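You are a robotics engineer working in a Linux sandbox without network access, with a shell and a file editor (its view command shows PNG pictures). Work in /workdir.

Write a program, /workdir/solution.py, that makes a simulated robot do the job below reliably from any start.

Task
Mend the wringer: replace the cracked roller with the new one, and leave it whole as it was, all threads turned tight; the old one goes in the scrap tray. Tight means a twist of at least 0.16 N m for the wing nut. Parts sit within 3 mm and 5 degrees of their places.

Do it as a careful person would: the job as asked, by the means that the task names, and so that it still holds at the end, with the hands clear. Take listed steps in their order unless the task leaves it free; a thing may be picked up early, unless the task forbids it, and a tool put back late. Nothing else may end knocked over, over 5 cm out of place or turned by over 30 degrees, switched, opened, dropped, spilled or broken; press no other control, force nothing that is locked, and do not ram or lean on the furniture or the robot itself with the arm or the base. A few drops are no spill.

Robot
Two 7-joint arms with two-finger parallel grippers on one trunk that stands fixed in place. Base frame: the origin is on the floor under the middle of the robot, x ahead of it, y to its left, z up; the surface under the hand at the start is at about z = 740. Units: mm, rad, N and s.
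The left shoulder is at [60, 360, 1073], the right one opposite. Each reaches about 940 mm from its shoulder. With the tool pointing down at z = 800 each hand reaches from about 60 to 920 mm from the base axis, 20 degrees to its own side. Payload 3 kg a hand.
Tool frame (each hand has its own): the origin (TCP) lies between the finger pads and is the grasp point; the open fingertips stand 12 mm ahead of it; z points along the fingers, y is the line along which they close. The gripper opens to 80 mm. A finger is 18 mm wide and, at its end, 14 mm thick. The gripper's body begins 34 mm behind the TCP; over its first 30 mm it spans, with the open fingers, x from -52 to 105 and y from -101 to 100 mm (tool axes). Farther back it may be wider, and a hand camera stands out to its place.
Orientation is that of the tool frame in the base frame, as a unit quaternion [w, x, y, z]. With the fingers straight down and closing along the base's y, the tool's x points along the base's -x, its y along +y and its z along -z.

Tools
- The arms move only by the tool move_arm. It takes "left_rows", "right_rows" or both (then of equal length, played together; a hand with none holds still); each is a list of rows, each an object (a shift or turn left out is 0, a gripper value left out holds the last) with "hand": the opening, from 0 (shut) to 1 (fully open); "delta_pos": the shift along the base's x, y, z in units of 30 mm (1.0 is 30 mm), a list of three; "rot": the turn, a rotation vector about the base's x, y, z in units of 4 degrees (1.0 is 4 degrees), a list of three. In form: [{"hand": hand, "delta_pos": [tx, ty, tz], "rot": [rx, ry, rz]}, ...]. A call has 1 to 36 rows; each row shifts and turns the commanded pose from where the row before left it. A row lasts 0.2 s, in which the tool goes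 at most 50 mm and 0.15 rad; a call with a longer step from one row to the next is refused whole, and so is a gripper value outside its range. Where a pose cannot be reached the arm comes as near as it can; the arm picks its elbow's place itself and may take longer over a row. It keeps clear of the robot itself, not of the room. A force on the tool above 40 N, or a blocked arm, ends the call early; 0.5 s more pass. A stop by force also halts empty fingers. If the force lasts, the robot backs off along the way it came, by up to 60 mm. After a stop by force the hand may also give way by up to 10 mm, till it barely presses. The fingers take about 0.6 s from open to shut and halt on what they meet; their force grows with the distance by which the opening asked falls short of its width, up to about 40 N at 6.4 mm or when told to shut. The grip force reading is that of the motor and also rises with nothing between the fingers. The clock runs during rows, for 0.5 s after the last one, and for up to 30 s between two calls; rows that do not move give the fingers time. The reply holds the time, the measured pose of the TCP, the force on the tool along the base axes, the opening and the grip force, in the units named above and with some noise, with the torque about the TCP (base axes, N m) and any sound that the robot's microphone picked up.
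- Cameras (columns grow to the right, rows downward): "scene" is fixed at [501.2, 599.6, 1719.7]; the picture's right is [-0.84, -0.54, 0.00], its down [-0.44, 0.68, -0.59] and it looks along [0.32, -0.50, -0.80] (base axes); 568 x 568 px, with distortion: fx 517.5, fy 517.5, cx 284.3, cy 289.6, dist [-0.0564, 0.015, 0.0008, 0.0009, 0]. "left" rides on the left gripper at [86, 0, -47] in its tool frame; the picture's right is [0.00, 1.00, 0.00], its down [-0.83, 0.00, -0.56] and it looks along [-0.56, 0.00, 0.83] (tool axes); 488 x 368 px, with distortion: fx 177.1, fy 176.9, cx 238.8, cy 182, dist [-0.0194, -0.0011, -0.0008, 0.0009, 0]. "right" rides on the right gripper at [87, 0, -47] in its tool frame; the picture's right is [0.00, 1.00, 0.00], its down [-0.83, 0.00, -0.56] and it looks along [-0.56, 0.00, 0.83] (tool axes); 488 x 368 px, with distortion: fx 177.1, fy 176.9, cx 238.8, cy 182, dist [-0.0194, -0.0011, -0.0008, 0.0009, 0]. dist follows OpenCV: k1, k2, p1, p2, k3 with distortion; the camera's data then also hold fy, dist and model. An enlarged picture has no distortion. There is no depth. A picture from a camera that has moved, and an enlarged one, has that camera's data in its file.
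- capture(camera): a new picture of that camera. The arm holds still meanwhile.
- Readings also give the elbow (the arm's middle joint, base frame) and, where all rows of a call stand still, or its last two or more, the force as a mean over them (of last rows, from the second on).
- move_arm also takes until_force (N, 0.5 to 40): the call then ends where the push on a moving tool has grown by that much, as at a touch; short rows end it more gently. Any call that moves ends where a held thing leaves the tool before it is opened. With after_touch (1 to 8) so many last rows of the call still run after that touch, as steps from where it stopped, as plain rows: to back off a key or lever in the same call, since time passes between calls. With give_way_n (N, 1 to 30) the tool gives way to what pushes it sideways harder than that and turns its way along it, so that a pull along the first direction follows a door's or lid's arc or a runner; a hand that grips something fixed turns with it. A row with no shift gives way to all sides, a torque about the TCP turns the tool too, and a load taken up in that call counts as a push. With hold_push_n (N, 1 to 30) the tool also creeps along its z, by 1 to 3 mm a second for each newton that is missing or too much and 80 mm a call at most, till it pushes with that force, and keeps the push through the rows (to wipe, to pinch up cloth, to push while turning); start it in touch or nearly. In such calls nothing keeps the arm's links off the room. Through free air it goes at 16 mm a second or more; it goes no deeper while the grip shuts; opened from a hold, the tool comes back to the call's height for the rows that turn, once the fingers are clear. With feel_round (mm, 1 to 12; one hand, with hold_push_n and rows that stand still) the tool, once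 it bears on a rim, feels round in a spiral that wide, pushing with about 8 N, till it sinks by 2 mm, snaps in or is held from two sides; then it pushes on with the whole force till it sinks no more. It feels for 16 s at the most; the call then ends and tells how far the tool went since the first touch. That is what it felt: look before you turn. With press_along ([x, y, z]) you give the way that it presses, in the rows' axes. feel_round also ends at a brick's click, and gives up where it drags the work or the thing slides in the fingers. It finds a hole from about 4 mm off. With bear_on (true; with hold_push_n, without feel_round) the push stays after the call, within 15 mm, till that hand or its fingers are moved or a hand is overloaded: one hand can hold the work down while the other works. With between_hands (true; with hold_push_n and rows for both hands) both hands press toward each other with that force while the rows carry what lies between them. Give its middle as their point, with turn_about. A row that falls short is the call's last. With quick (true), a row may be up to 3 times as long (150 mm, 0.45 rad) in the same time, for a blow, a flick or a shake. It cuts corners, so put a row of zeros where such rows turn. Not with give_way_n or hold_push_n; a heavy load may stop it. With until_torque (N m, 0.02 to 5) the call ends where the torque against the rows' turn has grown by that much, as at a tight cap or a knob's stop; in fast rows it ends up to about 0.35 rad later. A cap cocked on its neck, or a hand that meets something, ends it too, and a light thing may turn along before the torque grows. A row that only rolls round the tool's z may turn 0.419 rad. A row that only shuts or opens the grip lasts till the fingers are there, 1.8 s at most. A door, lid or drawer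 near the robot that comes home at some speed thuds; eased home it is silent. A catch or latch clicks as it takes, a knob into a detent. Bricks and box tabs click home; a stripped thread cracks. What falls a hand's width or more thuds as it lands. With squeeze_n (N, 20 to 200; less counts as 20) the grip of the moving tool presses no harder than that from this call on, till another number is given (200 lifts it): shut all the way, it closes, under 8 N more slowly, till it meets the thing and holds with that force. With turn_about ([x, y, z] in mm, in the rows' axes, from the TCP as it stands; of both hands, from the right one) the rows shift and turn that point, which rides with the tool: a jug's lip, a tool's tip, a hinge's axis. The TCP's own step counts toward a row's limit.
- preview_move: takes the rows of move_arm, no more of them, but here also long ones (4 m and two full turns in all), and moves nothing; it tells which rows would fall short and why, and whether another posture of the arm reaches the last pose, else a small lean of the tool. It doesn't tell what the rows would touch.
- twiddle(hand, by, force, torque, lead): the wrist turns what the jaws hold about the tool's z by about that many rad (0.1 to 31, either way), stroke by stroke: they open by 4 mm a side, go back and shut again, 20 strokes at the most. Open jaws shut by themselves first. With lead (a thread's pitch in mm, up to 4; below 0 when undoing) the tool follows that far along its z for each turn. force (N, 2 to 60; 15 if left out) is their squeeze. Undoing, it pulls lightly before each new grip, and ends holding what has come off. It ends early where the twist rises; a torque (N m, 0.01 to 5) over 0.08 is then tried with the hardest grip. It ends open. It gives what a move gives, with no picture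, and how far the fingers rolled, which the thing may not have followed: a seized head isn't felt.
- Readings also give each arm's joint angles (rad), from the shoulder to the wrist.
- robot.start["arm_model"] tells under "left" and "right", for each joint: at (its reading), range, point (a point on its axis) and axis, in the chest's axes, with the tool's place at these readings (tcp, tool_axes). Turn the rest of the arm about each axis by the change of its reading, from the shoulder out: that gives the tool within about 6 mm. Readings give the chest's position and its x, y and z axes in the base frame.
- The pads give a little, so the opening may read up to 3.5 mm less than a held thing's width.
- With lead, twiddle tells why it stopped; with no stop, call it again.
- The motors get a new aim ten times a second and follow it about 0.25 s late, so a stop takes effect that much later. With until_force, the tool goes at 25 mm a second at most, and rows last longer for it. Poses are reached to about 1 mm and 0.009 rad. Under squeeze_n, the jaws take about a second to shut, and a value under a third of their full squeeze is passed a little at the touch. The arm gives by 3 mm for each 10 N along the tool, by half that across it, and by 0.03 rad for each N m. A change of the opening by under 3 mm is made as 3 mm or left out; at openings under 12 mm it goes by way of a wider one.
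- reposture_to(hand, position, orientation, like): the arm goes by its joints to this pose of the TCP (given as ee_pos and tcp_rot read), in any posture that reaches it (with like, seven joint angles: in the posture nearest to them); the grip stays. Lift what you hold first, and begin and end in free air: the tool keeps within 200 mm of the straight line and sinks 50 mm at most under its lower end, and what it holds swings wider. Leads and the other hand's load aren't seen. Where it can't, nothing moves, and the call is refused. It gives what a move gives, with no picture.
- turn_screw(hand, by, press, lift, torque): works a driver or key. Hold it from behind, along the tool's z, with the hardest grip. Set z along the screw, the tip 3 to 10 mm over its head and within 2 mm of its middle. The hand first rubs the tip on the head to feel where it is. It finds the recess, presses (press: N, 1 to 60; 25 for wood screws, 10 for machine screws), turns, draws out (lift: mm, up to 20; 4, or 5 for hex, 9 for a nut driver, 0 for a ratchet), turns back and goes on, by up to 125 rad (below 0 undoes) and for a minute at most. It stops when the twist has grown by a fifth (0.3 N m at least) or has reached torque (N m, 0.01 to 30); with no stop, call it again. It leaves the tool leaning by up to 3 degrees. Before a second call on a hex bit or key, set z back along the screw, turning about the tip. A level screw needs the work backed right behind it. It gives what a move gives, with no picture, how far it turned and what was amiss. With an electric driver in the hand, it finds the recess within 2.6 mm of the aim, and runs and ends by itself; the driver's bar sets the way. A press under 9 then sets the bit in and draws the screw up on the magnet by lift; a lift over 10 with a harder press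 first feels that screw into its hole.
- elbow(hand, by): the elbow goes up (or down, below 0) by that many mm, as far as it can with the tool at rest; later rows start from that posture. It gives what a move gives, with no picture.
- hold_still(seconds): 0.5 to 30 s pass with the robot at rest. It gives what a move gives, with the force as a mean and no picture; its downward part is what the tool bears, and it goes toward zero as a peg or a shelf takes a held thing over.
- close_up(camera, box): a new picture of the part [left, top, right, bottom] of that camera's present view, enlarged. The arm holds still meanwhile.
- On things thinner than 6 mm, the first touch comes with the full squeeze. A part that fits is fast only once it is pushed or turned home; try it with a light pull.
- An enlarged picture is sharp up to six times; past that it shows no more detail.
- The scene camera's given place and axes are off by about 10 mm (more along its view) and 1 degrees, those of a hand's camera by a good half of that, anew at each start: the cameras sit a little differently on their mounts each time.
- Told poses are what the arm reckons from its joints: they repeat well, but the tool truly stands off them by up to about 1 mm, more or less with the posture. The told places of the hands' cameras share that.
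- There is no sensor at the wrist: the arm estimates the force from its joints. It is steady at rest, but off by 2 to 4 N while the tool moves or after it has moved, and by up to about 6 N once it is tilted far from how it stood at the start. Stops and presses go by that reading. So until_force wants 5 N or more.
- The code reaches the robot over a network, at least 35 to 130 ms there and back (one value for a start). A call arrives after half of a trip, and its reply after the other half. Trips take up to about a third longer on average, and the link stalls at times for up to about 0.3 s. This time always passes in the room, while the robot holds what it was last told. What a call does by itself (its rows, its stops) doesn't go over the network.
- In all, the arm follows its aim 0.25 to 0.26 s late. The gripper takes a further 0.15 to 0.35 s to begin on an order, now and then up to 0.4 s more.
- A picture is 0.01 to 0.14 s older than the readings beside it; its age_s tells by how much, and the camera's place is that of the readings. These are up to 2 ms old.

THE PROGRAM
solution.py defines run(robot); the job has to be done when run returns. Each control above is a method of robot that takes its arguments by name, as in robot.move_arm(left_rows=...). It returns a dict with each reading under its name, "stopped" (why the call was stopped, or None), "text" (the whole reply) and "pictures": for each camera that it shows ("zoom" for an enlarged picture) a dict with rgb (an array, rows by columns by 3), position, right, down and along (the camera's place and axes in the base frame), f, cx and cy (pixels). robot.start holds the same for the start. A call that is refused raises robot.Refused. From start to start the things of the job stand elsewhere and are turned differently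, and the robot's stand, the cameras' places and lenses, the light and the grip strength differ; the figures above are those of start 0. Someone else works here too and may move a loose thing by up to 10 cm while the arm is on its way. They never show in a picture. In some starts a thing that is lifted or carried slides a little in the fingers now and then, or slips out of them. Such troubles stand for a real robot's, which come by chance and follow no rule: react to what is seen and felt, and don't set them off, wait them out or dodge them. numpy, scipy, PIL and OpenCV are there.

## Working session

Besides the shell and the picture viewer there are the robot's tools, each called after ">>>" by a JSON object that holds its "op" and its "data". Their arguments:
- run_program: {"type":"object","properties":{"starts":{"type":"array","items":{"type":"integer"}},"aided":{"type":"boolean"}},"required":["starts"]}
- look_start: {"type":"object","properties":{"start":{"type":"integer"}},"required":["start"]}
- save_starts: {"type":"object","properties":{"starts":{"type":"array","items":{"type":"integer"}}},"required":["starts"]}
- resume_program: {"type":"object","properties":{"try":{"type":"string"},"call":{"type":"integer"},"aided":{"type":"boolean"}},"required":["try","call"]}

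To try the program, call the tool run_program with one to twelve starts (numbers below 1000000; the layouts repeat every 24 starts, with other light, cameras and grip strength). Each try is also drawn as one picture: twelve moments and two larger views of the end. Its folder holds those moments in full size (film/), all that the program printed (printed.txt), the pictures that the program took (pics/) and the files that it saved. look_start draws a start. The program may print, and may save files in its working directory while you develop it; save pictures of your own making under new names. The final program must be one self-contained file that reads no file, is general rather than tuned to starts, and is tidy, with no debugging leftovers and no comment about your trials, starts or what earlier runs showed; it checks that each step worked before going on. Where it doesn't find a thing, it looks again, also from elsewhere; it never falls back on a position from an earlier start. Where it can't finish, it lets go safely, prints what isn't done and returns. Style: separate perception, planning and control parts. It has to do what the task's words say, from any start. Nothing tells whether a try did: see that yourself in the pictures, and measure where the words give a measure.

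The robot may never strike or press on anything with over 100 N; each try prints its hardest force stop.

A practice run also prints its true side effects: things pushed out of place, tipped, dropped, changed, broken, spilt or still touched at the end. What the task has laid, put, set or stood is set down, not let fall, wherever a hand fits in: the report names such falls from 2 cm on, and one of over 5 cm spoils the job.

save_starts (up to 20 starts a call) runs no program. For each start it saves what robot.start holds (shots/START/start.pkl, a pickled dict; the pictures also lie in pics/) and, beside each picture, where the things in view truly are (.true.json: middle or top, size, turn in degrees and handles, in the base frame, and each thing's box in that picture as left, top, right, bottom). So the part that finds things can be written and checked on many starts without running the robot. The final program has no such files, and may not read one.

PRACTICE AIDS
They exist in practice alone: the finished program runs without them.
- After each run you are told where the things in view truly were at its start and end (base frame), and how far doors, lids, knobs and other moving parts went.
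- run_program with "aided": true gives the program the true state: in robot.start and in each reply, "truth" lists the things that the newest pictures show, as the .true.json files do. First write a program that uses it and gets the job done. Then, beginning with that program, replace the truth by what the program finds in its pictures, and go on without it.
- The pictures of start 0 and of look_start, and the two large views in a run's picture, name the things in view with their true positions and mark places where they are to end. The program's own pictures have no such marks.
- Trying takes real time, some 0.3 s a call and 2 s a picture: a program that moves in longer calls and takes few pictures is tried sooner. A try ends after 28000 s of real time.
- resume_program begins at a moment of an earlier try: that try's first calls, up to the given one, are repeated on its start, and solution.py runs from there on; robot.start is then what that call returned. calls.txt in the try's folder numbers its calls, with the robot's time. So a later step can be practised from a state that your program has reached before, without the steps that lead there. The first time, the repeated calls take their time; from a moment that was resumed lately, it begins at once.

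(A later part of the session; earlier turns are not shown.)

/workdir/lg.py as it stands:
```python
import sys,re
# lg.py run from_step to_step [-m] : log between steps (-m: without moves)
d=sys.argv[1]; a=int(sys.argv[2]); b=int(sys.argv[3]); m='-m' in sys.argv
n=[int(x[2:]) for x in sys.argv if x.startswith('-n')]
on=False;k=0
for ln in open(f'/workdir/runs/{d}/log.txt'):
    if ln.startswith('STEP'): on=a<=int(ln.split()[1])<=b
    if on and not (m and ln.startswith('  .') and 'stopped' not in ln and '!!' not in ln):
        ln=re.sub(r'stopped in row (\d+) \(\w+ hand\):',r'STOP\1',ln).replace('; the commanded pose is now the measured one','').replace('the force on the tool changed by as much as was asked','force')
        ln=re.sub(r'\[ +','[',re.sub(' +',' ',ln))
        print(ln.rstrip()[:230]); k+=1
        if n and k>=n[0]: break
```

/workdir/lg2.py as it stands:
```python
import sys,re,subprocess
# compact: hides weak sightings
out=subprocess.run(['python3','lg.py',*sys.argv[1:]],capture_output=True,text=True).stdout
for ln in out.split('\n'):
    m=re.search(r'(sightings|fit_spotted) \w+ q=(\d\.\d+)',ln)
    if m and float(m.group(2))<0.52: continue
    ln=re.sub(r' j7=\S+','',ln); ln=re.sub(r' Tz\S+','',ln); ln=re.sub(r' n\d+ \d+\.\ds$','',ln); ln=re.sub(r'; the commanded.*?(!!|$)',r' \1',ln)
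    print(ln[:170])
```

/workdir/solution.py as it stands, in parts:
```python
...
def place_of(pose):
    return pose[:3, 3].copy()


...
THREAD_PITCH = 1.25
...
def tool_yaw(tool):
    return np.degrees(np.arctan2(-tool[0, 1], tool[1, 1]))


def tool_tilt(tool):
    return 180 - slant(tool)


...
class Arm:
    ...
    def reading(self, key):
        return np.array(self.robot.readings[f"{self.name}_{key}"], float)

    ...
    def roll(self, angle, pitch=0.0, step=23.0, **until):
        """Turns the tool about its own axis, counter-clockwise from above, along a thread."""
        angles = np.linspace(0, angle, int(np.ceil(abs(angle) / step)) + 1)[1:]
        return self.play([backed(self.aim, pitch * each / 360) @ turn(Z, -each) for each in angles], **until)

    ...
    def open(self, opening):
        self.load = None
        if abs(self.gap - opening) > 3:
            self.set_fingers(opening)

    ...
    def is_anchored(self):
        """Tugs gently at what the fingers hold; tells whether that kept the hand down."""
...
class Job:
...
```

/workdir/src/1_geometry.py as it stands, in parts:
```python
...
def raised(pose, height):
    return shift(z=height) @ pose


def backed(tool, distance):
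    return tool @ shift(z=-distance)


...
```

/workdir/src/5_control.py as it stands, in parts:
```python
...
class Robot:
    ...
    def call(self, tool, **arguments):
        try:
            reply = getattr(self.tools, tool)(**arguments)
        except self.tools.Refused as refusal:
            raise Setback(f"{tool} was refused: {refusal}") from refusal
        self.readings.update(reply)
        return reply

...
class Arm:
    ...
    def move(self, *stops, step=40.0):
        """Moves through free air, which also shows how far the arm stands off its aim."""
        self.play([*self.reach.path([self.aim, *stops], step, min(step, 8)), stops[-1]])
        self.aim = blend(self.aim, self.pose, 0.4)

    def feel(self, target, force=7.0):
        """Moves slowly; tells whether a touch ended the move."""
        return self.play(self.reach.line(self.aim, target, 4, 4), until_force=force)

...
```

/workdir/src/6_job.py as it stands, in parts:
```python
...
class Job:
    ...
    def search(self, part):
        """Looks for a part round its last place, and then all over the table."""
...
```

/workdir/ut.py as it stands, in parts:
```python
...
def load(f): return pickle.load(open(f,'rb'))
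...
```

```bash
cd /workdir; python3 lg2.py 026_start27 7 7 | sed -n '/DRILL/,$p' | grep -v "sightings.*q=0.5" | head -60;  python3 lg2.py 026_start32 6 6 | sed -n '/slipped/,$p' | grep -v "sightings.*q=0.5" | head -50
```

```text
DRILL drop bearing yoke [659.2 72.4 963.6|103.7 p0.7 r27.6]
 .343 t619 l n6 [611.5 161.3 959.8] y-169.3 F[-0.4 2.9 0.3] g32.1 !!heard: thud, thud
 .344 t621 l n1 [611.5 161.3 959.8] y-169.3 F[-0.2 2.8 0.5] g0.0
Setback (fit the bearing yoke): the bearing yoke slipped out of the fingers.
 .345 t622 l n1 [611.5 161.3 959.8] y-169.3 F[-0.3 2.8 0.6] g53.7
 .346 t624 l n5 [592.9 157.6 999.7] y-169.3 F[0.3 1.8 -0.5] g53.7
 .348 t630 l n27 [566.3 47.1 1004.5] y0.4 F[0.1 0. 0.6] g53.7
 fit81 sightings yoke q=0.67 [581.6 143.6 769.5|18.5 p2.0 r1.9] from [580.4 139.1 763.6|20.0 p0.0 r0.0]
 fit89 sightings yoke q=0.67 [859.0 -274.3 749.6|31.6 p1.5 r86.5] from [875.8 -285.2 753.6|28.0 p0.0 r90.0]
 .356 t637 l n13 [539.6 245.5 1028.6] y-69.4 F[0.3 0. 0.6] g53.7
 fit93 verify yoke q=0.59 [581.8 144.4 770.1|18.1 p4.0 r5.9] from [581.6 143.6 769.5|18.5 p2.0 r1.9]
 .358 t664 l n1 [539.6 245.3 1028.5] y-69.4 F[0.4 -0.1 0.6] g37.5
 .359 t666 l n9 [667.3 234.5 852.9] y-72.0 F[-1.7 1.4 -1.2] g37.5
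 fit94 confirm yoke q=0.60 [578.7 145.0 773.9|18.3 p4.1 r6.4] from [581.8 144.4 773.4|18.1 p4.0 r5.9]
 .361 t668 l n4 [673.9 211.9 824.7] y-71.4 F[-2.4 0.9 -0.6] g37.5
 .362 t670 l n9 [682.4 191.6 801.6] y-71.5 F[-1.5 1.9 -0.1] g37.5
 .363 t672 l n1 [682.2 192.3 801.2] y-71.5 F[-1.5 2.1 0. ] g0.0
Setback (fit the bearing yoke): the fingers missed the bearing yoke.
 .364 t673 l n1 [682.2 192.3 801.2] y-71.5 F[-1.5 2.1 0.1] g53.7
 .365 t675 l n5 [670.7 220. 834.6] y-71.5 F[-1.8 0.3 -1.6] g53.7
 .367 t679 l n19 [516.9 141.2 969.4] y0.1 F[0.2 0.4 0.6] g53.7
 fit96 sightings yoke q=0.87 [577.3 157.4 749.1|18.0 p3.1 r83.1] from [576.0 142.3 753.6|16.0 p0.0 rnan]
 fit97 sightings yoke q=0.64 [580.2 139.9 758.0|17.2 p-1.0 r3.4] from [576.0 142.3 763.6|16.0 p0.0 r0.0]
 .374 t687 l n13 [552.7 214.7 932.2] y-70.0 F[-0.1 0.5 0.7] g53.7
 fit107 verify yoke q=0.71 [577.3 156.2 753.9|18.1 p3.8 r73.4] from [577.3 157.4 749.1|18.0 p3.1 r83.1]
 .376 t698 l n13 [559.3 400.7 1089.9] y0.2 F[-1.6 -1.1 1. ] g53.7
 .377 t699 r n1 [559.8 -400.2 1090.5] y0.1 F[-1.7 -0.4 -1. ] g37.8
 .378 t704 r n22 [468.8 103.3 829.9] y108.2 F[-2.5 -2.7 -1.3] g37.8
 fit108 confirm yoke q=0.57 [581.0 143.4 769.2|19.1 p3.1 r73.8] from [577.3 156.2 767.6|18.1 p3.8 r73.4]
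 .380 t709 r n22 [559.5 -400.4 1090.3] y-0.0 F[-0.3 -1.1 -1.6] g37.8
 .382 t712 l n10 [514.9 152.3 969. ] y0.1 F[0.4 0.2 0.5] g53.7
 fit110 sightings yoke q=0.68 [577.5 155.6 756.8|18.0 p3.2 r86.4] from [577.7 144.1 753.6|16.0 p0.0 rnan]
 fit111 sightings yoke q=0.62 [582.5 140.0 757.9|17.9 p3.5 r1.4] from [577.7 144.1 763.6|16.0 p0.0 r0.0]
 .389 t720 l n13 [552.6 212.3 940.1] y-69.9 F[-0.4 0.5 0.5] g53.7
 fit121 verify yoke q=0.96 [577.8 154.7 753.6|18.1 p3.8 r66.6] from [577.5 155.6 756.8|18.0 p3.2 r86.4]
 .391 t731 l n13 [559.3 400.1 1090.2] y0.0 F[0. 0. 0.6] g53.7
 .392 t736 r n21 [465.6 109.5 833.2] y108.0 F[-2.9 -1.7 -0.8] g37.8
 fit122 confirm yoke q=0.35 [573.4 164.1 770.0|16.8 p5.8 r66.1] from [577.8 154.7 769.7|18.1 p3.8 r66.6]
 .394 t741 r n21 [559.3 -400.7 1090.7] y0.0 F[-2.1 -1.4 -1.4] g37.8
 .396 t743 l n10 [515.7 151.1 968.1] y-0.2 F[-0.4 0.7 0.8] g53.7
 fit124 sightings yoke q=0.69 [577.4 155.5 756.9|18.0 p3.3 r86.3] from [575.1 142.5 753.6|16.0 p0.0 rnan]
 .403 t751 l n13 [552.7 212. 938.6] y-70.1 F[-0.2 0.2 0.5] g53.7
 fit135 verify yoke q=0.96 [577.9 154.7 753.7|18.1 p3.8 r66.7] from [577.4 155.5 756.9|18.0 p3.3 r86.3]
 .405 t763 l n13 [559.6 400. 1090.2] y0.2 F[-0.8 -0.3 0.3] g53.7
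 .406 t768 r n21 [467.8 108.9 833. ] y108.3 F[-2.8 -1.9 -1.6] g37.8
 fit136 confirm yoke q=0.58 [581.5 144.1 769.4|18.1 p4.1 r66.4] from [577.9 154.7 769.7|18.1 p3.8 r66.7]
 .408 t776 r n4 [471.2 98.6 831.9] y108.2 F[-0.4 -2.3 0.9] g37.8
 fit137 confirm yoke q=0.66 [582.9 140.2 772.2|18.3 p3.9 r66.2] from [581.5 144.1 769.4|18.1 p4.1 r66.4]
 .410 t778 r n4 [470.8 107.1 800.3] y108.3 F[-1.2 -3. 0.2] g37.8
 .411 t781 r n9 [468.6 115.6 773.7] y108.3 F[-2.2 -1.5 -0.5] g37.8 STOP9 force 
Setback (fit the bearing yoke): the fingers met something beside the bearing yoke.
 .412 t782 r n1 [468.7 115.7 773.7] y108.3 F[-2.2 -1.3 -0.4] g53.7
 .413 t784 r n5 [470.4 101.4 816.2] y108.3 F[-1.5 0. -1.1] g53.7
 .414 t792 r n1 [470.4 101.4 816.2] y108.3 F[-1.5 0. -1.1] g37.8
 .415 t794 r n4 [472. 94.6 835.9] y108.3 F[-2.2 -1.5 -0.5] g37.8
 fit138 confirm yoke q=0.37 [581.7 145.5 772.6|17.4 p3.4 r66.2] from [582.9 140.2 772.2|18.3 p3.9 r66.2]
 .417 t799 r n21 [560.2 -400.1 1089.3] y0.1 F[-3.7 -0.1 -1.2] g37.8
 .419 t802 l n10 [521. 135.9 967.6] y0.2 F[-0.4 0.7 1. ] g53.7
 fit140 sightings yoke q=0.90 [579.1 151.3 752.1|19.7 p1.0 r88.8] from [573.9 137.5 753.6|20.0 p0.0 r90.0]
 .426 t809 l n13 [554.3 207.8 935.4] y-69.9 F[-0.2 0.6 0.3] g53.7
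Setback (backing off): the new roller slipped out of the fingers.
 .317 t542 l n28 [728.8 193.3 1068.7] y0.0 F[3.7 -0.6 1. ] g0.0
 fit79 sightings roller q=0.86 [832.8 224.7 761.4|2.5 p-0.6 r-0.1] from [843.5 221.5 760.7|0.0 p0.0 r0.0]
 .324 t547 l n14 [797.1 321.9 946.3] y-69.9 F[1.6 0.1 2.4] g0.0
 fit83 verify roller q=0.90 [834.8 224.6 759.7|2.3 p-0.4 r0.9] from [832.8 224.7 761.4|2.5 p-0.6 r-0.1]
 .326 t550 l n1 [797.1 321.9 946.3] y-69.9 F[1.4 0.2 2.3] g66.1
 .327 t554 l n18 [822.9 224.7 832.7] y-177.7 F[2.8 -1.4 1.3] g66.1
 fit84 confirm roller q=1.00 [836.7 224.2 760.6|2.5 p-0.0 r0.0] from [834.8 224.6 761.3|2.3 p-0.4 r0.0]
 .329 t556 l n4 [824.1 223. 792.8] y-177.7 F[1.7 0.8 1.6] g66.1
 .330 t558 l n8 [824.1 223.1 768.3] y-177.7 F[2. -0.6 2.3] g66.1 STOP8 force 
Setback (fit the new roller): the fingers met something beside the new roller.
 .331 t560 l n5 [824.6 223.8 813. ] y-177.4 F[1.4 -1.3 0.6] g66.1
 .332 t563 l n4 [841.5 224.6 831.2] y-177.4 F[2.1 -0.7 1. ] g66.1
 fit85 confirm roller q=0.93 [835.2 224.5 761.0|2.5 p0.6 r-0.1] from [836.7 224.2 760.6|2.5 p-0.0 r0.0]
 .334 t565 l n4 [843. 225.1 793.4] y-177.4 F[2.1 -2.4 1.5] g66.1
 .335 t567 l n8 [847.7 225. 763.1] y-177.4 F[1.9 -2.2 2.3] g66.1
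 .336 t568 l n1 [847.4 224. 762.6] y-177.4 F[1.5 -4.9 3.2] g43.1
 .337 t570 l n7 [847.9 225.5 787. ] y-177.4 F[1.8 0.4 -2.3] g43.1
 fit86 inspect_grip roller q=0.93 [835.8 225.1 784.7|2.4 p-0.0 r0.1] from [835.7 226.0 785.1|2.4 p0.6 r0.1]
 .339 t576 l n22 [720.3 12.9 920.7] y-89.8 F[1.4 -0.5 -3.2] g43.1
 fit87 inspect_grip roller q=0.90 [720.9 2.0 915.6|90.3 p1.1 r0.1] from [720.0 1.5 919.0|90.0 p0.3 r0.1]
 .341 t578 l n2 [718.7 13. 924.1] y-89.9 F[1.1 -1. -3.1] g43.1
 .343 t582 r n17 [719.5 -178.1 1003.9] y84.8 F[-0.4 1.5 -3.6] g55.2
 .346 t585 r n11 [590.1 -178.1 1052.1] y25.0 F[1.3 -1.5 -3.2] g55.2
 fit88 sight roller q=0.72 [719.6 3.9 919.0|90.0 p-0.1 r-0.3] from [719.8 0.9 919.2|90.2 p0.1 r-0.3]
 .348 t586 l n2 [719.1 9.6 909.4] y-89.8 F[2.5 -1.9 -3.2] g43.1
 .349 t589 l n18 [719.5 10.5 880.7] y-89.9 F[2.3 1.4 -0.6] g43.1 STOP9 force 
 .350 t591 l n11 [719.7 11.4 858. ] y-90.0 F[-0.3 3. 2. ] g43.1 STOP8 force 
 .351 t592 l n4 [718.8 8.7 911.3] y-90.0 F[0.4 -2.4 -2. ] g43.1
 .352 t594 l n2 [718.3 9.7 909.8] y-90.0 F[1.4 -1.1 -3. ] g43.1
 .353 t596 l n19 [718.4 9.8 890.9] y-90.2 F[2.3 -2.3 -2. ] g43.1 STOP7 force 
 .354 t597 l n3 [718.2 9.7 913.1] y-90.0 F[1.8 0.6 -2.2] g43.1
 .355 t598 l n2 [719. 8.6 910.2] y-90.0 F[2.2 0.2 -1.8] g43.1
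 .356 t600 l n19 [719.1 8.5 879.1] y-90.0 F[0.9 -0.2 -0.3] g43.1 STOP10 force 
 .357 t602 l n11 [719. 8.6 879.1] y-90.0 F[0.5 -0.3 -0.5] g43.1 STOP3 force 
 .358 t603 l n3 [718.7 8.6 911.7] y-90.0 F[2.4 -0.4 -0.7] g43.1
 .359 t604 l n2 [718.1 9.5 909.1] y-90.2 F[3.4 0.2 0.1] g43.1
 .360 t606 l n18 [718.3 10.5 878.6] y-89.9 F[2.9 -1. 0.1] g43.1 STOP10 force 
 .361 t608 l n11 [718.3 10.5 878.5] y-90.0 F[3.3 -1.5 0.1] g43.1 STOP3 force 
 .362 t609 l n3 [717.9 10.3 910.8] y-90.1 F[1.3 -1.5 -2.1] g43.1
 .363 t610 l n2 [718.9 8.8 909.4] y-89.9 F[0.5 -1.4 -1.5] g43.1
 .364 t612 l n18 [719.3 9.1 879.1] y-89.9 F[1.2 -0.8 1.1] g43.1 STOP10 force 
 .365 t614 l n11 [719.3 9.3 878.9] y-90.0 F[1.4 -0.4 0.4] g43.1 STOP3 force 
 .366 t615 l n3 [719.4 9.1 911.4] y-90.0 F[0.5 -1.1 -1. ] g43.1
 .367 t616 l n2 [718.8 11.1 909.5] y-90.0 F[1.1 -0.6 -1.5] g43.1
 .368 t619 l n18 [718.1 11.1 876.4] y-90.1 F[1.1 -0.5 -1.4] g43.1 STOP11 force 
 .369 t620 l n10 [718.7 11.5 874.9] y-90.0 F[1.6 -0.3 -4.2] g43.1 STOP3 force 
 .370 t621 l n3 [718.9 11.6 911.7] y-90.0 F[1.7 -1.4 -1.7] g43.1
 .371 t622 l n2 [718.5 7.9 909.6] y-90.0 F[2.3 -0.5 -2.8] g43.1
 .372 t625 l n19 [718.9 8. 879.1] y-89.9 F[2.1 -0.4 0.5] g43.1 STOP10 force 
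```

```bash
cd /workdir; grep -n "^21[0-9]\|^ *21[0-9]" runs/026_start33/calls.txt | cut -c1-200 | head; cat > exp1.py <<'E'
import glob,pickle
s=''.join(open(f).read() for f in sorted(glob.glob('/workdir/src/[0-9]*.py')))
import sys
s+='''
np.set_printoptions(precision=1,suppress=True,linewidth=200)
def mk(robot,d,k):
    import pickle
    st=pickle.load(open(f'/workdir/runs/{d}/state{k}.pkl','rb')); now=dict(robot.start)
    class P:
        start=st['start']
        def __getattr__(s,k): return getattr(robot,k)
    job=Job(P()); job.robot.readings.update(now); w=job.world
    for t,p in zip([w.frame,*w.built_in,w.new_roller,w.tray,w.rack,w.crank],st['poses']): t.pose=p
    w.table=object.__new__(TableTop); w.table.__dict__.update(st['table'])
    for a,m in zip(job.robot.arms,st['mounts']): a.lens.mount.pose=m; a.aim=a.pose
    return job
def show(arm,what):
    t=[(x['name'],x['centre'],x.get('yaw'),x.get('tilt')) for x in arm.robot.readings.get('truth') or [] if x['name'] in WATCH]
    print(what,place_of(arm.pose),round(tool_yaw(arm.pose),1),round(tool_tilt(arm.pose),1),'F',arm.reading('force'),'Tz',arm.reading('ft_torque')[2],'g',arm.gap,t)
'''+open(sys.argv[1]).read()
open('/workdir/solution.py','w').write(s)
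E
cat > e_a.py <<'E'
WATCH=()
def run(robot):
    job=mk(robot,'026_start33',2); arm=job.robot.right; show(arm,'start')
    print(arm.is_anchored()); show(arm,'tug')
    for a in (20,-40,-90,60,60,60,60):
        try: r=arm.roll(a,THREAD_PITCH,5,until_torque=0.5)
        except Setback as e: r=str(e)
        show(arm,f'roll {a} {r}')
        an=arm.is_anchored(); show(arm,f'anch {an}')
        if not an: break
E
python3 exp1.py e_a.py
```

```text
210:210 352.1 s close_up
211:211 354.3 s move_arm
212:212 354.4 s close_up
213:213 357.1 s move_arm
214:214 359.4 s move_arm
215:215 360.8 s move_arm
216:216 362.9 s move_arm
217:217 364.6 s move_arm
218:218 366.2 s move_arm
219:219 370.0 s move_arm
```

>>> {"op": "resume_program", "data": {"try": "026_start33", "call": 215, "aided": true}}

```text
start 33: the program ran to its end; ended at 364 s after 3 calls; force stops 0; side effects: wr nut1 is still touched; picture: runs/027_start33/film.png
truly, at the start (base frame, mm): new roller middle [711.0, 282.0, 770.0], turned 21.0 degrees; bearing yoke middle [720.0, -50.0, 875.0], turned -90.0 degrees; pressure bar middle [720.0, -50.0, 906.0], turned -90.0 degrees; wing nut middle [720.0, 84.0, 926.0], turned -90.0 degrees; wing nut middle [720.0, -184.0, 926.0], turned -90.0 degrees; cracked roller middle [720.0, -50.0, 844.0], turned -90.0 degrees; scrap top [837.0, -385.0, 744.0], turned -1.0 degrees; wringer crank middle [720.0, -68.0, 797.0], turned to 0.0 degrees (shut 0.0, open 360.0)
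truly, at the end (base frame, mm): new roller middle [711.0, 282.0, 770.0], turned 21.0 degrees; bearing yoke middle [720.0, -50.0, 875.0], turned -90.0 degrees; pressure bar middle [720.0, -50.0, 906.0], turned -90.0 degrees; wing nut middle [625.0, 402.0, 751.0], turned -180.0 degrees; wing nut middle [720.0, -185.0, 941.0], turned 157.0 degrees; cracked roller middle [720.0, -50.0, 844.0], turned -90.0 degrees; scrap top [837.0, -385.0, 744.0], turned -1.0 degrees; wringer crank middle [720.0, -68.0, 797.0], turned to 0.0 degrees (shut 0.0, open 360.0); scrap tray middle [837.0, -385.0, 752.0], turned -1.0 degrees
truly, parts that move: wringer crank turns from 0 (shut) to 360 (open) degrees: 0 at the start, 0 to 0 on the way, 0 at the end
start [ 720.4 -184.5  928.6] -43.0 0.2 F [ 0.2 -1.1  2.4] Tz -0.21 g 17.1 []
False
tug [ 720.6 -184.6  932.9] -43.0 0.2 F [ 2.1 -0.4  0. ] Tz 0.03 g 17.1 []
roll 20 False [ 720.6 -184.8  932.6] -22.8 0.1 F [ 1.  -1.5  2.4] Tz -0.06 g 17.1 []
anch False [ 720.5 -184.8  937.2] -23.0 0.1 F [ 2.  -0.4  0.7] Tz -0.32 g 17.1 []
```

```bash
cd /workdir; cat > e_b.py <<'E'
WATCH=('bearing yoke',)
def run(robot):
    job=mk(robot,'026_start32',7); arm=job.robot.right
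    def pic(w):
        arm.robot.call('capture',camera='right'); show(arm,w)
    pic('start')
    arm.feel(raised(arm.aim,-40)); pic('down')
    arm.open(28); pic('open')
    arm.move(backed(arm.aim,12),step=20); pic('back12')
    arm.move(backed(arm.aim,30),step=20); pic('back42')
E
python3 exp1.py e_b.py
```

```text
(no output)
```

>>> {"op": "resume_program", "data": {"try": "026_start32", "call": 457, "aided": true}}

```text
start 32: the program ran to its end; ended at 829 s after 9 calls; force stops 0; side effects: none; picture: runs/028_start32/film.png
truly, at the start (base frame, mm): new roller middle [838.0, 200.0, 762.0], turned 1.0 degrees; bearing yoke middle [720.0, 0.0, 875.0], turned -90.0 degrees; pressure bar middle [720.0, 0.0, 906.0], turned -90.0 degrees; wing nut middle [720.0, 134.0, 926.0], turned -90.0 degrees; wing nut middle [720.0, -134.0, 926.0], turned -90.0 degrees; cracked roller middle [720.0, 0.0, 844.0], turned -90.0 degrees; scrap top [689.0, -325.0, 744.0], turned 11.0 degrees; wringer crank middle [720.0, -18.0, 797.0], turned to 0.0 degrees (shut 0.0, open 360.0)
truly, at the end (base frame, mm): new roller middle [720.0, -1.0, 844.0], turned 90.0 degrees; bearing yoke middle [571.0, -31.0, 763.0], turned 91.0 degrees; pressure bar middle [768.0, 404.0, 763.0], turned 80.0 degrees; wing nut middle [675.0, 459.0, 751.0], turned -149.0 degrees; wing nut middle [783.0, -512.0, 751.0], turned -92.0 degrees; cracked roller middle [690.0, -324.0, 766.0], turned -169.0 degrees; scrap top [689.0, -325.0, 744.0], turned 11.0 degrees; wringer crank middle [720.0, -18.0, 797.0], turned to -0.1 degrees (shut 0.0, open 360.0); scrap tray middle [689.0, -325.0, 752.0], turned 11.0 degrees
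truly, parts that move: wringer crank turns from 0 (shut) to 360 (open) degrees: 0 at the start, -0.1 to 0 on the way, -0.1 at the end
start [568.3  84.7 792.3] -179.8 49.4 F [ 2.5  0.6 -3. ] Tz -0.05 g 16.0 [('bearing yoke', [579.0, -30.0, 796.0], 90.0, 9)]
down [569.   85.1 760.3] -179.7 49.5 F [ 2.8 -1.1 -4.4] Tz 0.24 g 16.0 [('bearing yoke', [579.0, -30.0, 765.0], 90.0, 9)]
open [568.2  84.4 760.2] -179.7 49.4 F [ 2.9 -1.1 -4.3] Tz 0.31 g 28.0 [('bearing yoke', [579.0, -31.0, 764.0], 90.0, 8)]
back12 [558.4  84.9 767.5] -179.7 49.4 F [ 1.7  0.6 -2.6] Tz -0.14 g 28.0 [('bearing yoke', [577.0, -31.0, 765.0], 91.0, 11)]
back42 [536.1  84.4 787.2] -179.7 49.4 F [ 2.4  2.2 -1.1] Tz -0.16 g 28.0 [('bearing yoke', [571.0, -31.0, 763.0], 91.0, 0)]
```

```bash
cd /workdir; cat > drops.py <<'E'
import sys,re,glob,numpy as np
for d in sorted(sum([glob.glob(f'runs/{r}_*') for r in sys.argv[1:]],[])):
    try: L=open(d+'/log.txt').read().split('\n')
    except: continue
    for i,ln in enumerate(L):
        if 'slipped out' in ln:
            name=re.search(r'the ([a-z ]+) slipped',ln).group(1).split(': the ')[-1]
            dr=[x for x in L[max(i-4,0):i] if x.startswith('DRILL')]
            if dr: p=[float(x) for x in re.search(r'\[(\S+) (\S+) (\S+)\|',dr[0]).groups()]; k='drill'
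            else:
                m=[x for x in L[max(i-5,0):i] if 'left the tool' in x and x.startswith('  .')] or [L[i-1]]
                try: p=[float(x) for x in re.search(r'\[([^\]]+)\]',m[0]).group(1).split()]; k='REAL '
                except: continue
            f=None
            for x in L[i:]:
                if x.startswith('STEP'): break
                m=re.search(r'verify \w+ q=(\S+) \[(\S+) (\S+) (\S+)\|(\S+) p(\S+) r(\S+)\]',x)
                if m and float(m.group(1))>0.7: f=[float(v) for v in m.groups()]; break
            print(d[5:],k,name[-12:],np.round(p).astype(int),'->',f and (np.round(f[1:]).astype(int).tolist(),'d',round(np.hypot(f[1]-p[0],f[2]-p[1]))))
E
python3 drops.py 015 021 022 023 024 025 026; cat t2.py t4.py
```

```text
015_start26 REAL  ght wing nut [ 775 -484  785] -> None
021_start34 REAL  pressure bar [616 -20 848] -> ([617, -20, 747, 90, 0, 0], 'd', 1)
021_start34 REAL  eft wing nut [674 184 960] -> ([656, 184, 751, 152, 0, 0], 'd', 17)
022_start25 REAL  eft wing nut [665 459 905] -> ([664, 458, 751, -134, -1, 2], 'd', 1)
022_start33 REAL  acked roller [720 -40 887] -> ([721, -50, 846, 90, -1, 2], 'd', 10)
022_start41 REAL  new roller [615 112 882] -> ([625, 114, 762, 172, 0, 8], 'd', 11)
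022_start41 REAL  eft wing nut [655 165 960] -> ([647, 176, 751, 136, 0, 1], 'd', 13)
023_start24 drill eft wing nut [676 494 878] -> ([675, 493, 751, 16, 0, -1], 'd', 2)
023_start24 drill ght wing nut [ 664 -214  828] -> ([641, -260, 750, -106, -16, 74], 'd', 52)
023_start25 drill eft wing nut [664 460 888] -> ([664, 459, 750, 45, 1, -2], 'd', 1)
023_start25 REAL  eft wing nut [628 447 863] -> ([639, 415, 750, 106, 0, -1], 'd', 34)
023_start25 drill eft wing nut [716 150 954] -> None
023_start29 drill eft wing nut [668 339 912] -> ([666, 337, 750, 26, 0, -1], 'd', 2)
023_start29 REAL  ght wing nut [718 -84 961] -> ([624, -84, 749, -130, -16, 74], 'd', 94)
023_start32 drill eft wing nut [714 158 954] -> ([709, 200, 750, -103, 0, 1], 'd', 42)
024_start24 drill eft wing nut [693 470 864] -> ([692, 470, 752, -163, 0, 1], 'd', 1)
024_start24 REAL  eft wing nut [691 470 854] -> ([694, 458, 748, 14, 0, 56], 'd', 12)
024_start24 REAL  eft wing nut [696 453 779] -> ([696, 449, 748, 12, 0, 57], 'd', 4)
024_start24 REAL  eft wing nut [666 502 780] -> ([667, 490, 752, 109, 0, 0], 'd', 11)
024_start24 drill ght wing nut [ 664 -214  830] -> ([604, -219, 750, 22, -20, 70], 'd', 60)
024_start24 drill eft wing nut [700 405 896] -> ([699, 403, 752, 53, 1, -1], 'd', 2)
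024_start24 drill ght wing nut [ 784 -501  889] -> ([785, -503, 753, 89, -1, -1], 'd', 2)
024_start25 drill eft wing nut [629 520 888] -> ([628, 519, 751, 44, 0, -1], 'd', 1)
024_start25 drill ght wing nut [ 615 -440  935] -> ([613, -439, 750, 150, -1, -1], 'd', 2)
024_start29 drill eft wing nut [669 333 911] -> ([667, 332, 750, 23, 0, -1], 'd', 2)
024_start29 drill ght wing nut [ 617 -191  854] -> ([615, -191, 750, 31, 0, 0], 'd', 2)
024_start29 drill ght wing nut [ 621 -186  956] -> ([671, -134, 750, 84, 0, -1], 'd', 72)
024_start29 REAL  ght wing nut [ 616 -167  790] -> ([614, -168, 750, 31, 0, 1], 'd', 3)
024_start30 drill eft wing nut [689 517 823] -> ([688, 515, 750, 45, 0, -1], 'd', 2)
024_start30 drill eft wing nut [663 480 843] -> ([664, 480, 751, 90, 1, 0], 'd', 1)
024_start30 drill eft wing nut [704 367 916] -> None
025_start27 drill eft wing nut [624 402 870] -> ([626, 371, 749, -8, -1, 57], 'd', 31)
025_start27 drill eft wing nut [623 376 774] -> ([619, 383, 749, 11, 20, 70], 'd', 7)
025_start27 drill ght wing nut [ 601 -354  843] -> ([602, -355, 752, 104, -1, 0], 'd', 2)
025_start27 drill eft wing nut [680 246 958] -> ([539, 271, 750, -166, -21, 69], 'd', 143)
025_start30 REAL  eft wing nut [748 286 931] -> ([917, 293, 750, 96, 0, -1], 'd', 169)
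025_start31 drill eft wing nut [712 105 953] -> ([716, 140, 751, -123, -9, 81], 'd', 35)
026_start24 drill acked roller [ 846 -386  843] -> ([852, -474, 763, 8, 0, 0], 'd', 88)
026_start24 drill bearing yoke [795 519 944] -> ([797, 516, 763, 153, 0, -1], 'd', 3)
026_start24 drill pressure bar [ 781 -124  945] -> ([893, -134, 749, 54, 0, 0], 'd', 112)
026_start25 drill acked roller [ 747 -258  959] -> ([735, -266, 783, 50, 5, -5], 'd', 14)
026_start25 drill new roller [671  85 960] -> ([721, 0, 799, 90, 0, -4], 'd', 99)
026_start26 drill pressure bar [660  35 924] -> ([660, 35, 748, 90, 0, -1], 'd', 1)
026_start26 drill bearing yoke [712 260 966] -> ([680, 260, 762, -89, 4, 86], 'd', 33)
026_start26 drill acked roller [ 728 -420  960] -> ([728, -420, 764, 10, 0, 0], 'd', 1)
026_start26 drill new roller [587 384 959] -> ([589, 375, 762, 94, 0, 6], 'd', 9)
026_start26 REAL  bearing yoke [675 365 802] -> ([679, 363, 762, 81, 0, 0], 'd', 5)
026_start26 drill bearing yoke [770  50 966] -> ([770, 50, 875, 90, 0, -5], 'd', 1)
026_start27 drill pressure bar [ 736 -487  935] -> ([736, -488, 748, 30, 0, 0], 'd', 1)
026_start27 drill bearing yoke [761 261 965] -> ([768, 278, 764, 128, 2, 72], 'd', 18)
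026_start27 drill acked roller [ 842 -388  956] -> ([848, -372, 763, -1, 0, -1], 'd', 16)
026_start27 drill bearing yoke [659  72 964] -> ([577, 156, 754, 18, 4, 73], 'd', 117)
026_start28 drill bearing yoke [769  -2 965] -> ([771, 0, 875, 90, 0, 3], 'd', 2)
026_start28 drill bearing yoke [770  -1 944] -> ([771, -2, 875, 90, 0, 0], 'd', 1)
026_start29 drill bearing yoke [687 115 965] -> ([546, 148, 753, 108, 0, 88], 'd', 145)
026_start29 drill acked roller [ 737 -493  940] -> ([735, -493, 763, 7, -1, 0], 'd', 2)
026_start30 REAL  ght wing nut [ 716 -430  853] -> ([694, -467, 747, -97, 0, 57], 'd', 43)
026_start30 drill acked roller [ 818 -356  832] -> None
026_start31 drill new roller [658 110 959] -> ([719, -48, 802, 90, -1, 2], 'd', 169)
026_start32 drill pressure bar [757 373 938] -> ([765, 387, 761, 80, -2, -30], 'd', 16)
026_start32 drill bearing yoke [666 111 965] -> ([623, 138, 750, 80, 0, 89], 'd', 51)
026_start32 drill acked roller [ 646 -496  911] -> ([652, -495, 762, 10, 0, -2], 'd', 6)
026_start32 REAL  new roller [827 194 950] -> ([835, 225, 760, 2, 0, 1], 'd', 32)
026_start32 drill bearing yoke [ 699 -511  857] -> ([697, -504, 762, 56, 0, 0], 'd', 8)
026_start33 REAL  ght wing nut [ 720 -183  961] -> ([720, -184, 934, 138, 1, 0], 'd', 1)
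# offline planning check on all layouts
exec(open('/workdir/dev.py').read())
class T0(TableTop):
    def __init__(s,c):
        s.grid=level_grid(c,900,740,6); g=s.grid-[c[0],c[1],0]
        s.to_edge=6*cv2.distanceTransform(np.uint8((g[...,0]>-210)&(g[...,0]<300)&(abs(g[...,1])<670)),cv2.DIST_L2,5); s.sides=(c[1]-670,c[1]+670)
def setup(s):
    L=layout(s); w=World(); c=L['pressure bar']['centre']; w.set_wringer(shift(c[0],c[1],740)@turn(Z,90)); w.table=T0(c)
    t=L['new roller']; w.new_roller.pose=shift(*t['centre'])@turn(Z,t['yaw']); t=L['scrap']; w.tray.pose=shift(*t['top'][:2],740)@turn(Z,t['yaw']); w.rack.pose=shift(c[0]+38,c[1]+318,740)
    team=[]; team+=[Planner(Reach(np.array([60,sg*360.,1073])),w,team) for sg in (1,-1)]
    return w,dict(zip('lr',team)),c
def move(w,P,c,part,deliver):
    out=''
    for _ in range(4):
        pl={h:P[h].grasp(part,deliver) for h in P}; h=min(pl,key=lambda h:pl[h][0]+0.05*abs(part.pose[1,3]-P[h].reach.shoulder[1])); cost,hold,pose=pl[h]
        if hold is None: return out+'NONE '
        g=inverse(hold.pose); out+=f"{h}{cost:.0f}"+(f"[o{g[0,3]:.0f} t{tool_tilt(pose@hold.pose):.0f}]" if hold.cost>0 or tool_tilt(pose@hold.pose)>1 else '')
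        if not hold.lifts:
            way=P[h].slide(part,pose@hold.pose,hold.opening,P[h].clear_slides(part))[1]; part.pose=shift(*way)@part.pose; out+=f"~{way[:2].round()}"; continue
        goal=P[h].arrival(part,g)[1] if deliver and hold.delivers else None
        if goal is not None: part.pose=goal; return out+' '
        p=P[h].parking(part,g,hold.opening)[1]
        if p is None: return out+'NOPARK '
        out+=f"({p[0,3]-c[0]:.0f},{p[1,3]-c[1]:.0f},{heading(p):.0f}"+(f" res{slant(p):.0f} t{tool_tilt(p@hold.pose):.0f})" if slant(p)>1 and not part.kind.round else ')')
        rest=0 if part.kind.round or slant(p)<(40 if part.kind is NUT else 19) else 90
        part.pose=shift(*p[:2,3],740)@turn(Z,heading(p))@part.shape.resting(rest)
        if not deliver: return out+' '
    return out+'LOOP '
if sys.argv[0].endswith('t2.py'):
  for s in map(int,sys.argv[1:]) if sys.argv[1:] else range(24):
    t0=time.time(); w,P,c=setup(s); w.kept_free=P['l'].regrasp_places(); out=f'{s} K{np.round(w.kept_free[0][:2,3]-c[:2])} '
    for part in w.built_in[:4]: out+=move(w,P,c,part,False)
    out+='| '
    for part in (w.old_roller,w.new_roller,w.yoke,w.bar,*w.nuts): out+=move(w,P,c,part,True)
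    print(out,'%.0fs'%(time.time()-t0),flush=True)
exec(open('/workdir/dev.py').read())
import re,os
def world_at(run,k):
    st=pickle.load(open(f'runs/{run}/state{k}.pkl','rb')); w=World()
    for t,p in zip([w.frame,*w.built_in,w.new_roller,w.tray,w.rack,w.crank],st['poses']+[st['poses'][0]]): t.pose=p
    return w,st
def picview(run,name,st):
    d=json.load(open(f'runs/{run}/pics/{name}.json')); d['rgb']=np.array(Image.open(f'runs/{run}/pics/{name}.png').convert('RGB'))
    side='left' in name; m=Mount(st['mounts'][0 if side else 1])
    tool=told_pose(d)@inverse(make_pose((86,0,-47),Rotation.from_matrix(np.c_[(0,1,0),(-.83,0,-.56),(-.56,0,.83)]).as_matrix()))
    return View(d,m,[Thing(hand_front(56),tool)])
if __name__=='__main__' and sys.argv[0]=='t4.py':
    run='024_start30'; w,st=world_at(run,6); ims=[]
    for n in ('473_left','481_left','489_left'):
        v=picview(run,n,st); grid=level_grid((700,370),272,751,2); t=v.tint_map(grid,NUT.tint,w.things(w.nuts[0]))
        print([place_of(p).round() for p in spot(v,NUT,(700,370),260,740,w.things(w.nuts[0]),8)], np.nanmedian(t), np.round(t[132:148:2,128:144:2],1))
        ims.append(cv2.resize(cv2.applyColorMap(np.uint8(np.clip(np.nan_to_num(t,nan=0)-.3,0,1.5)*170),cv2.COLORMAP_JET)[::-1,:,::-1],None,fx=2,fy=2))
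    montage(ims,3,'v/a.png')
```

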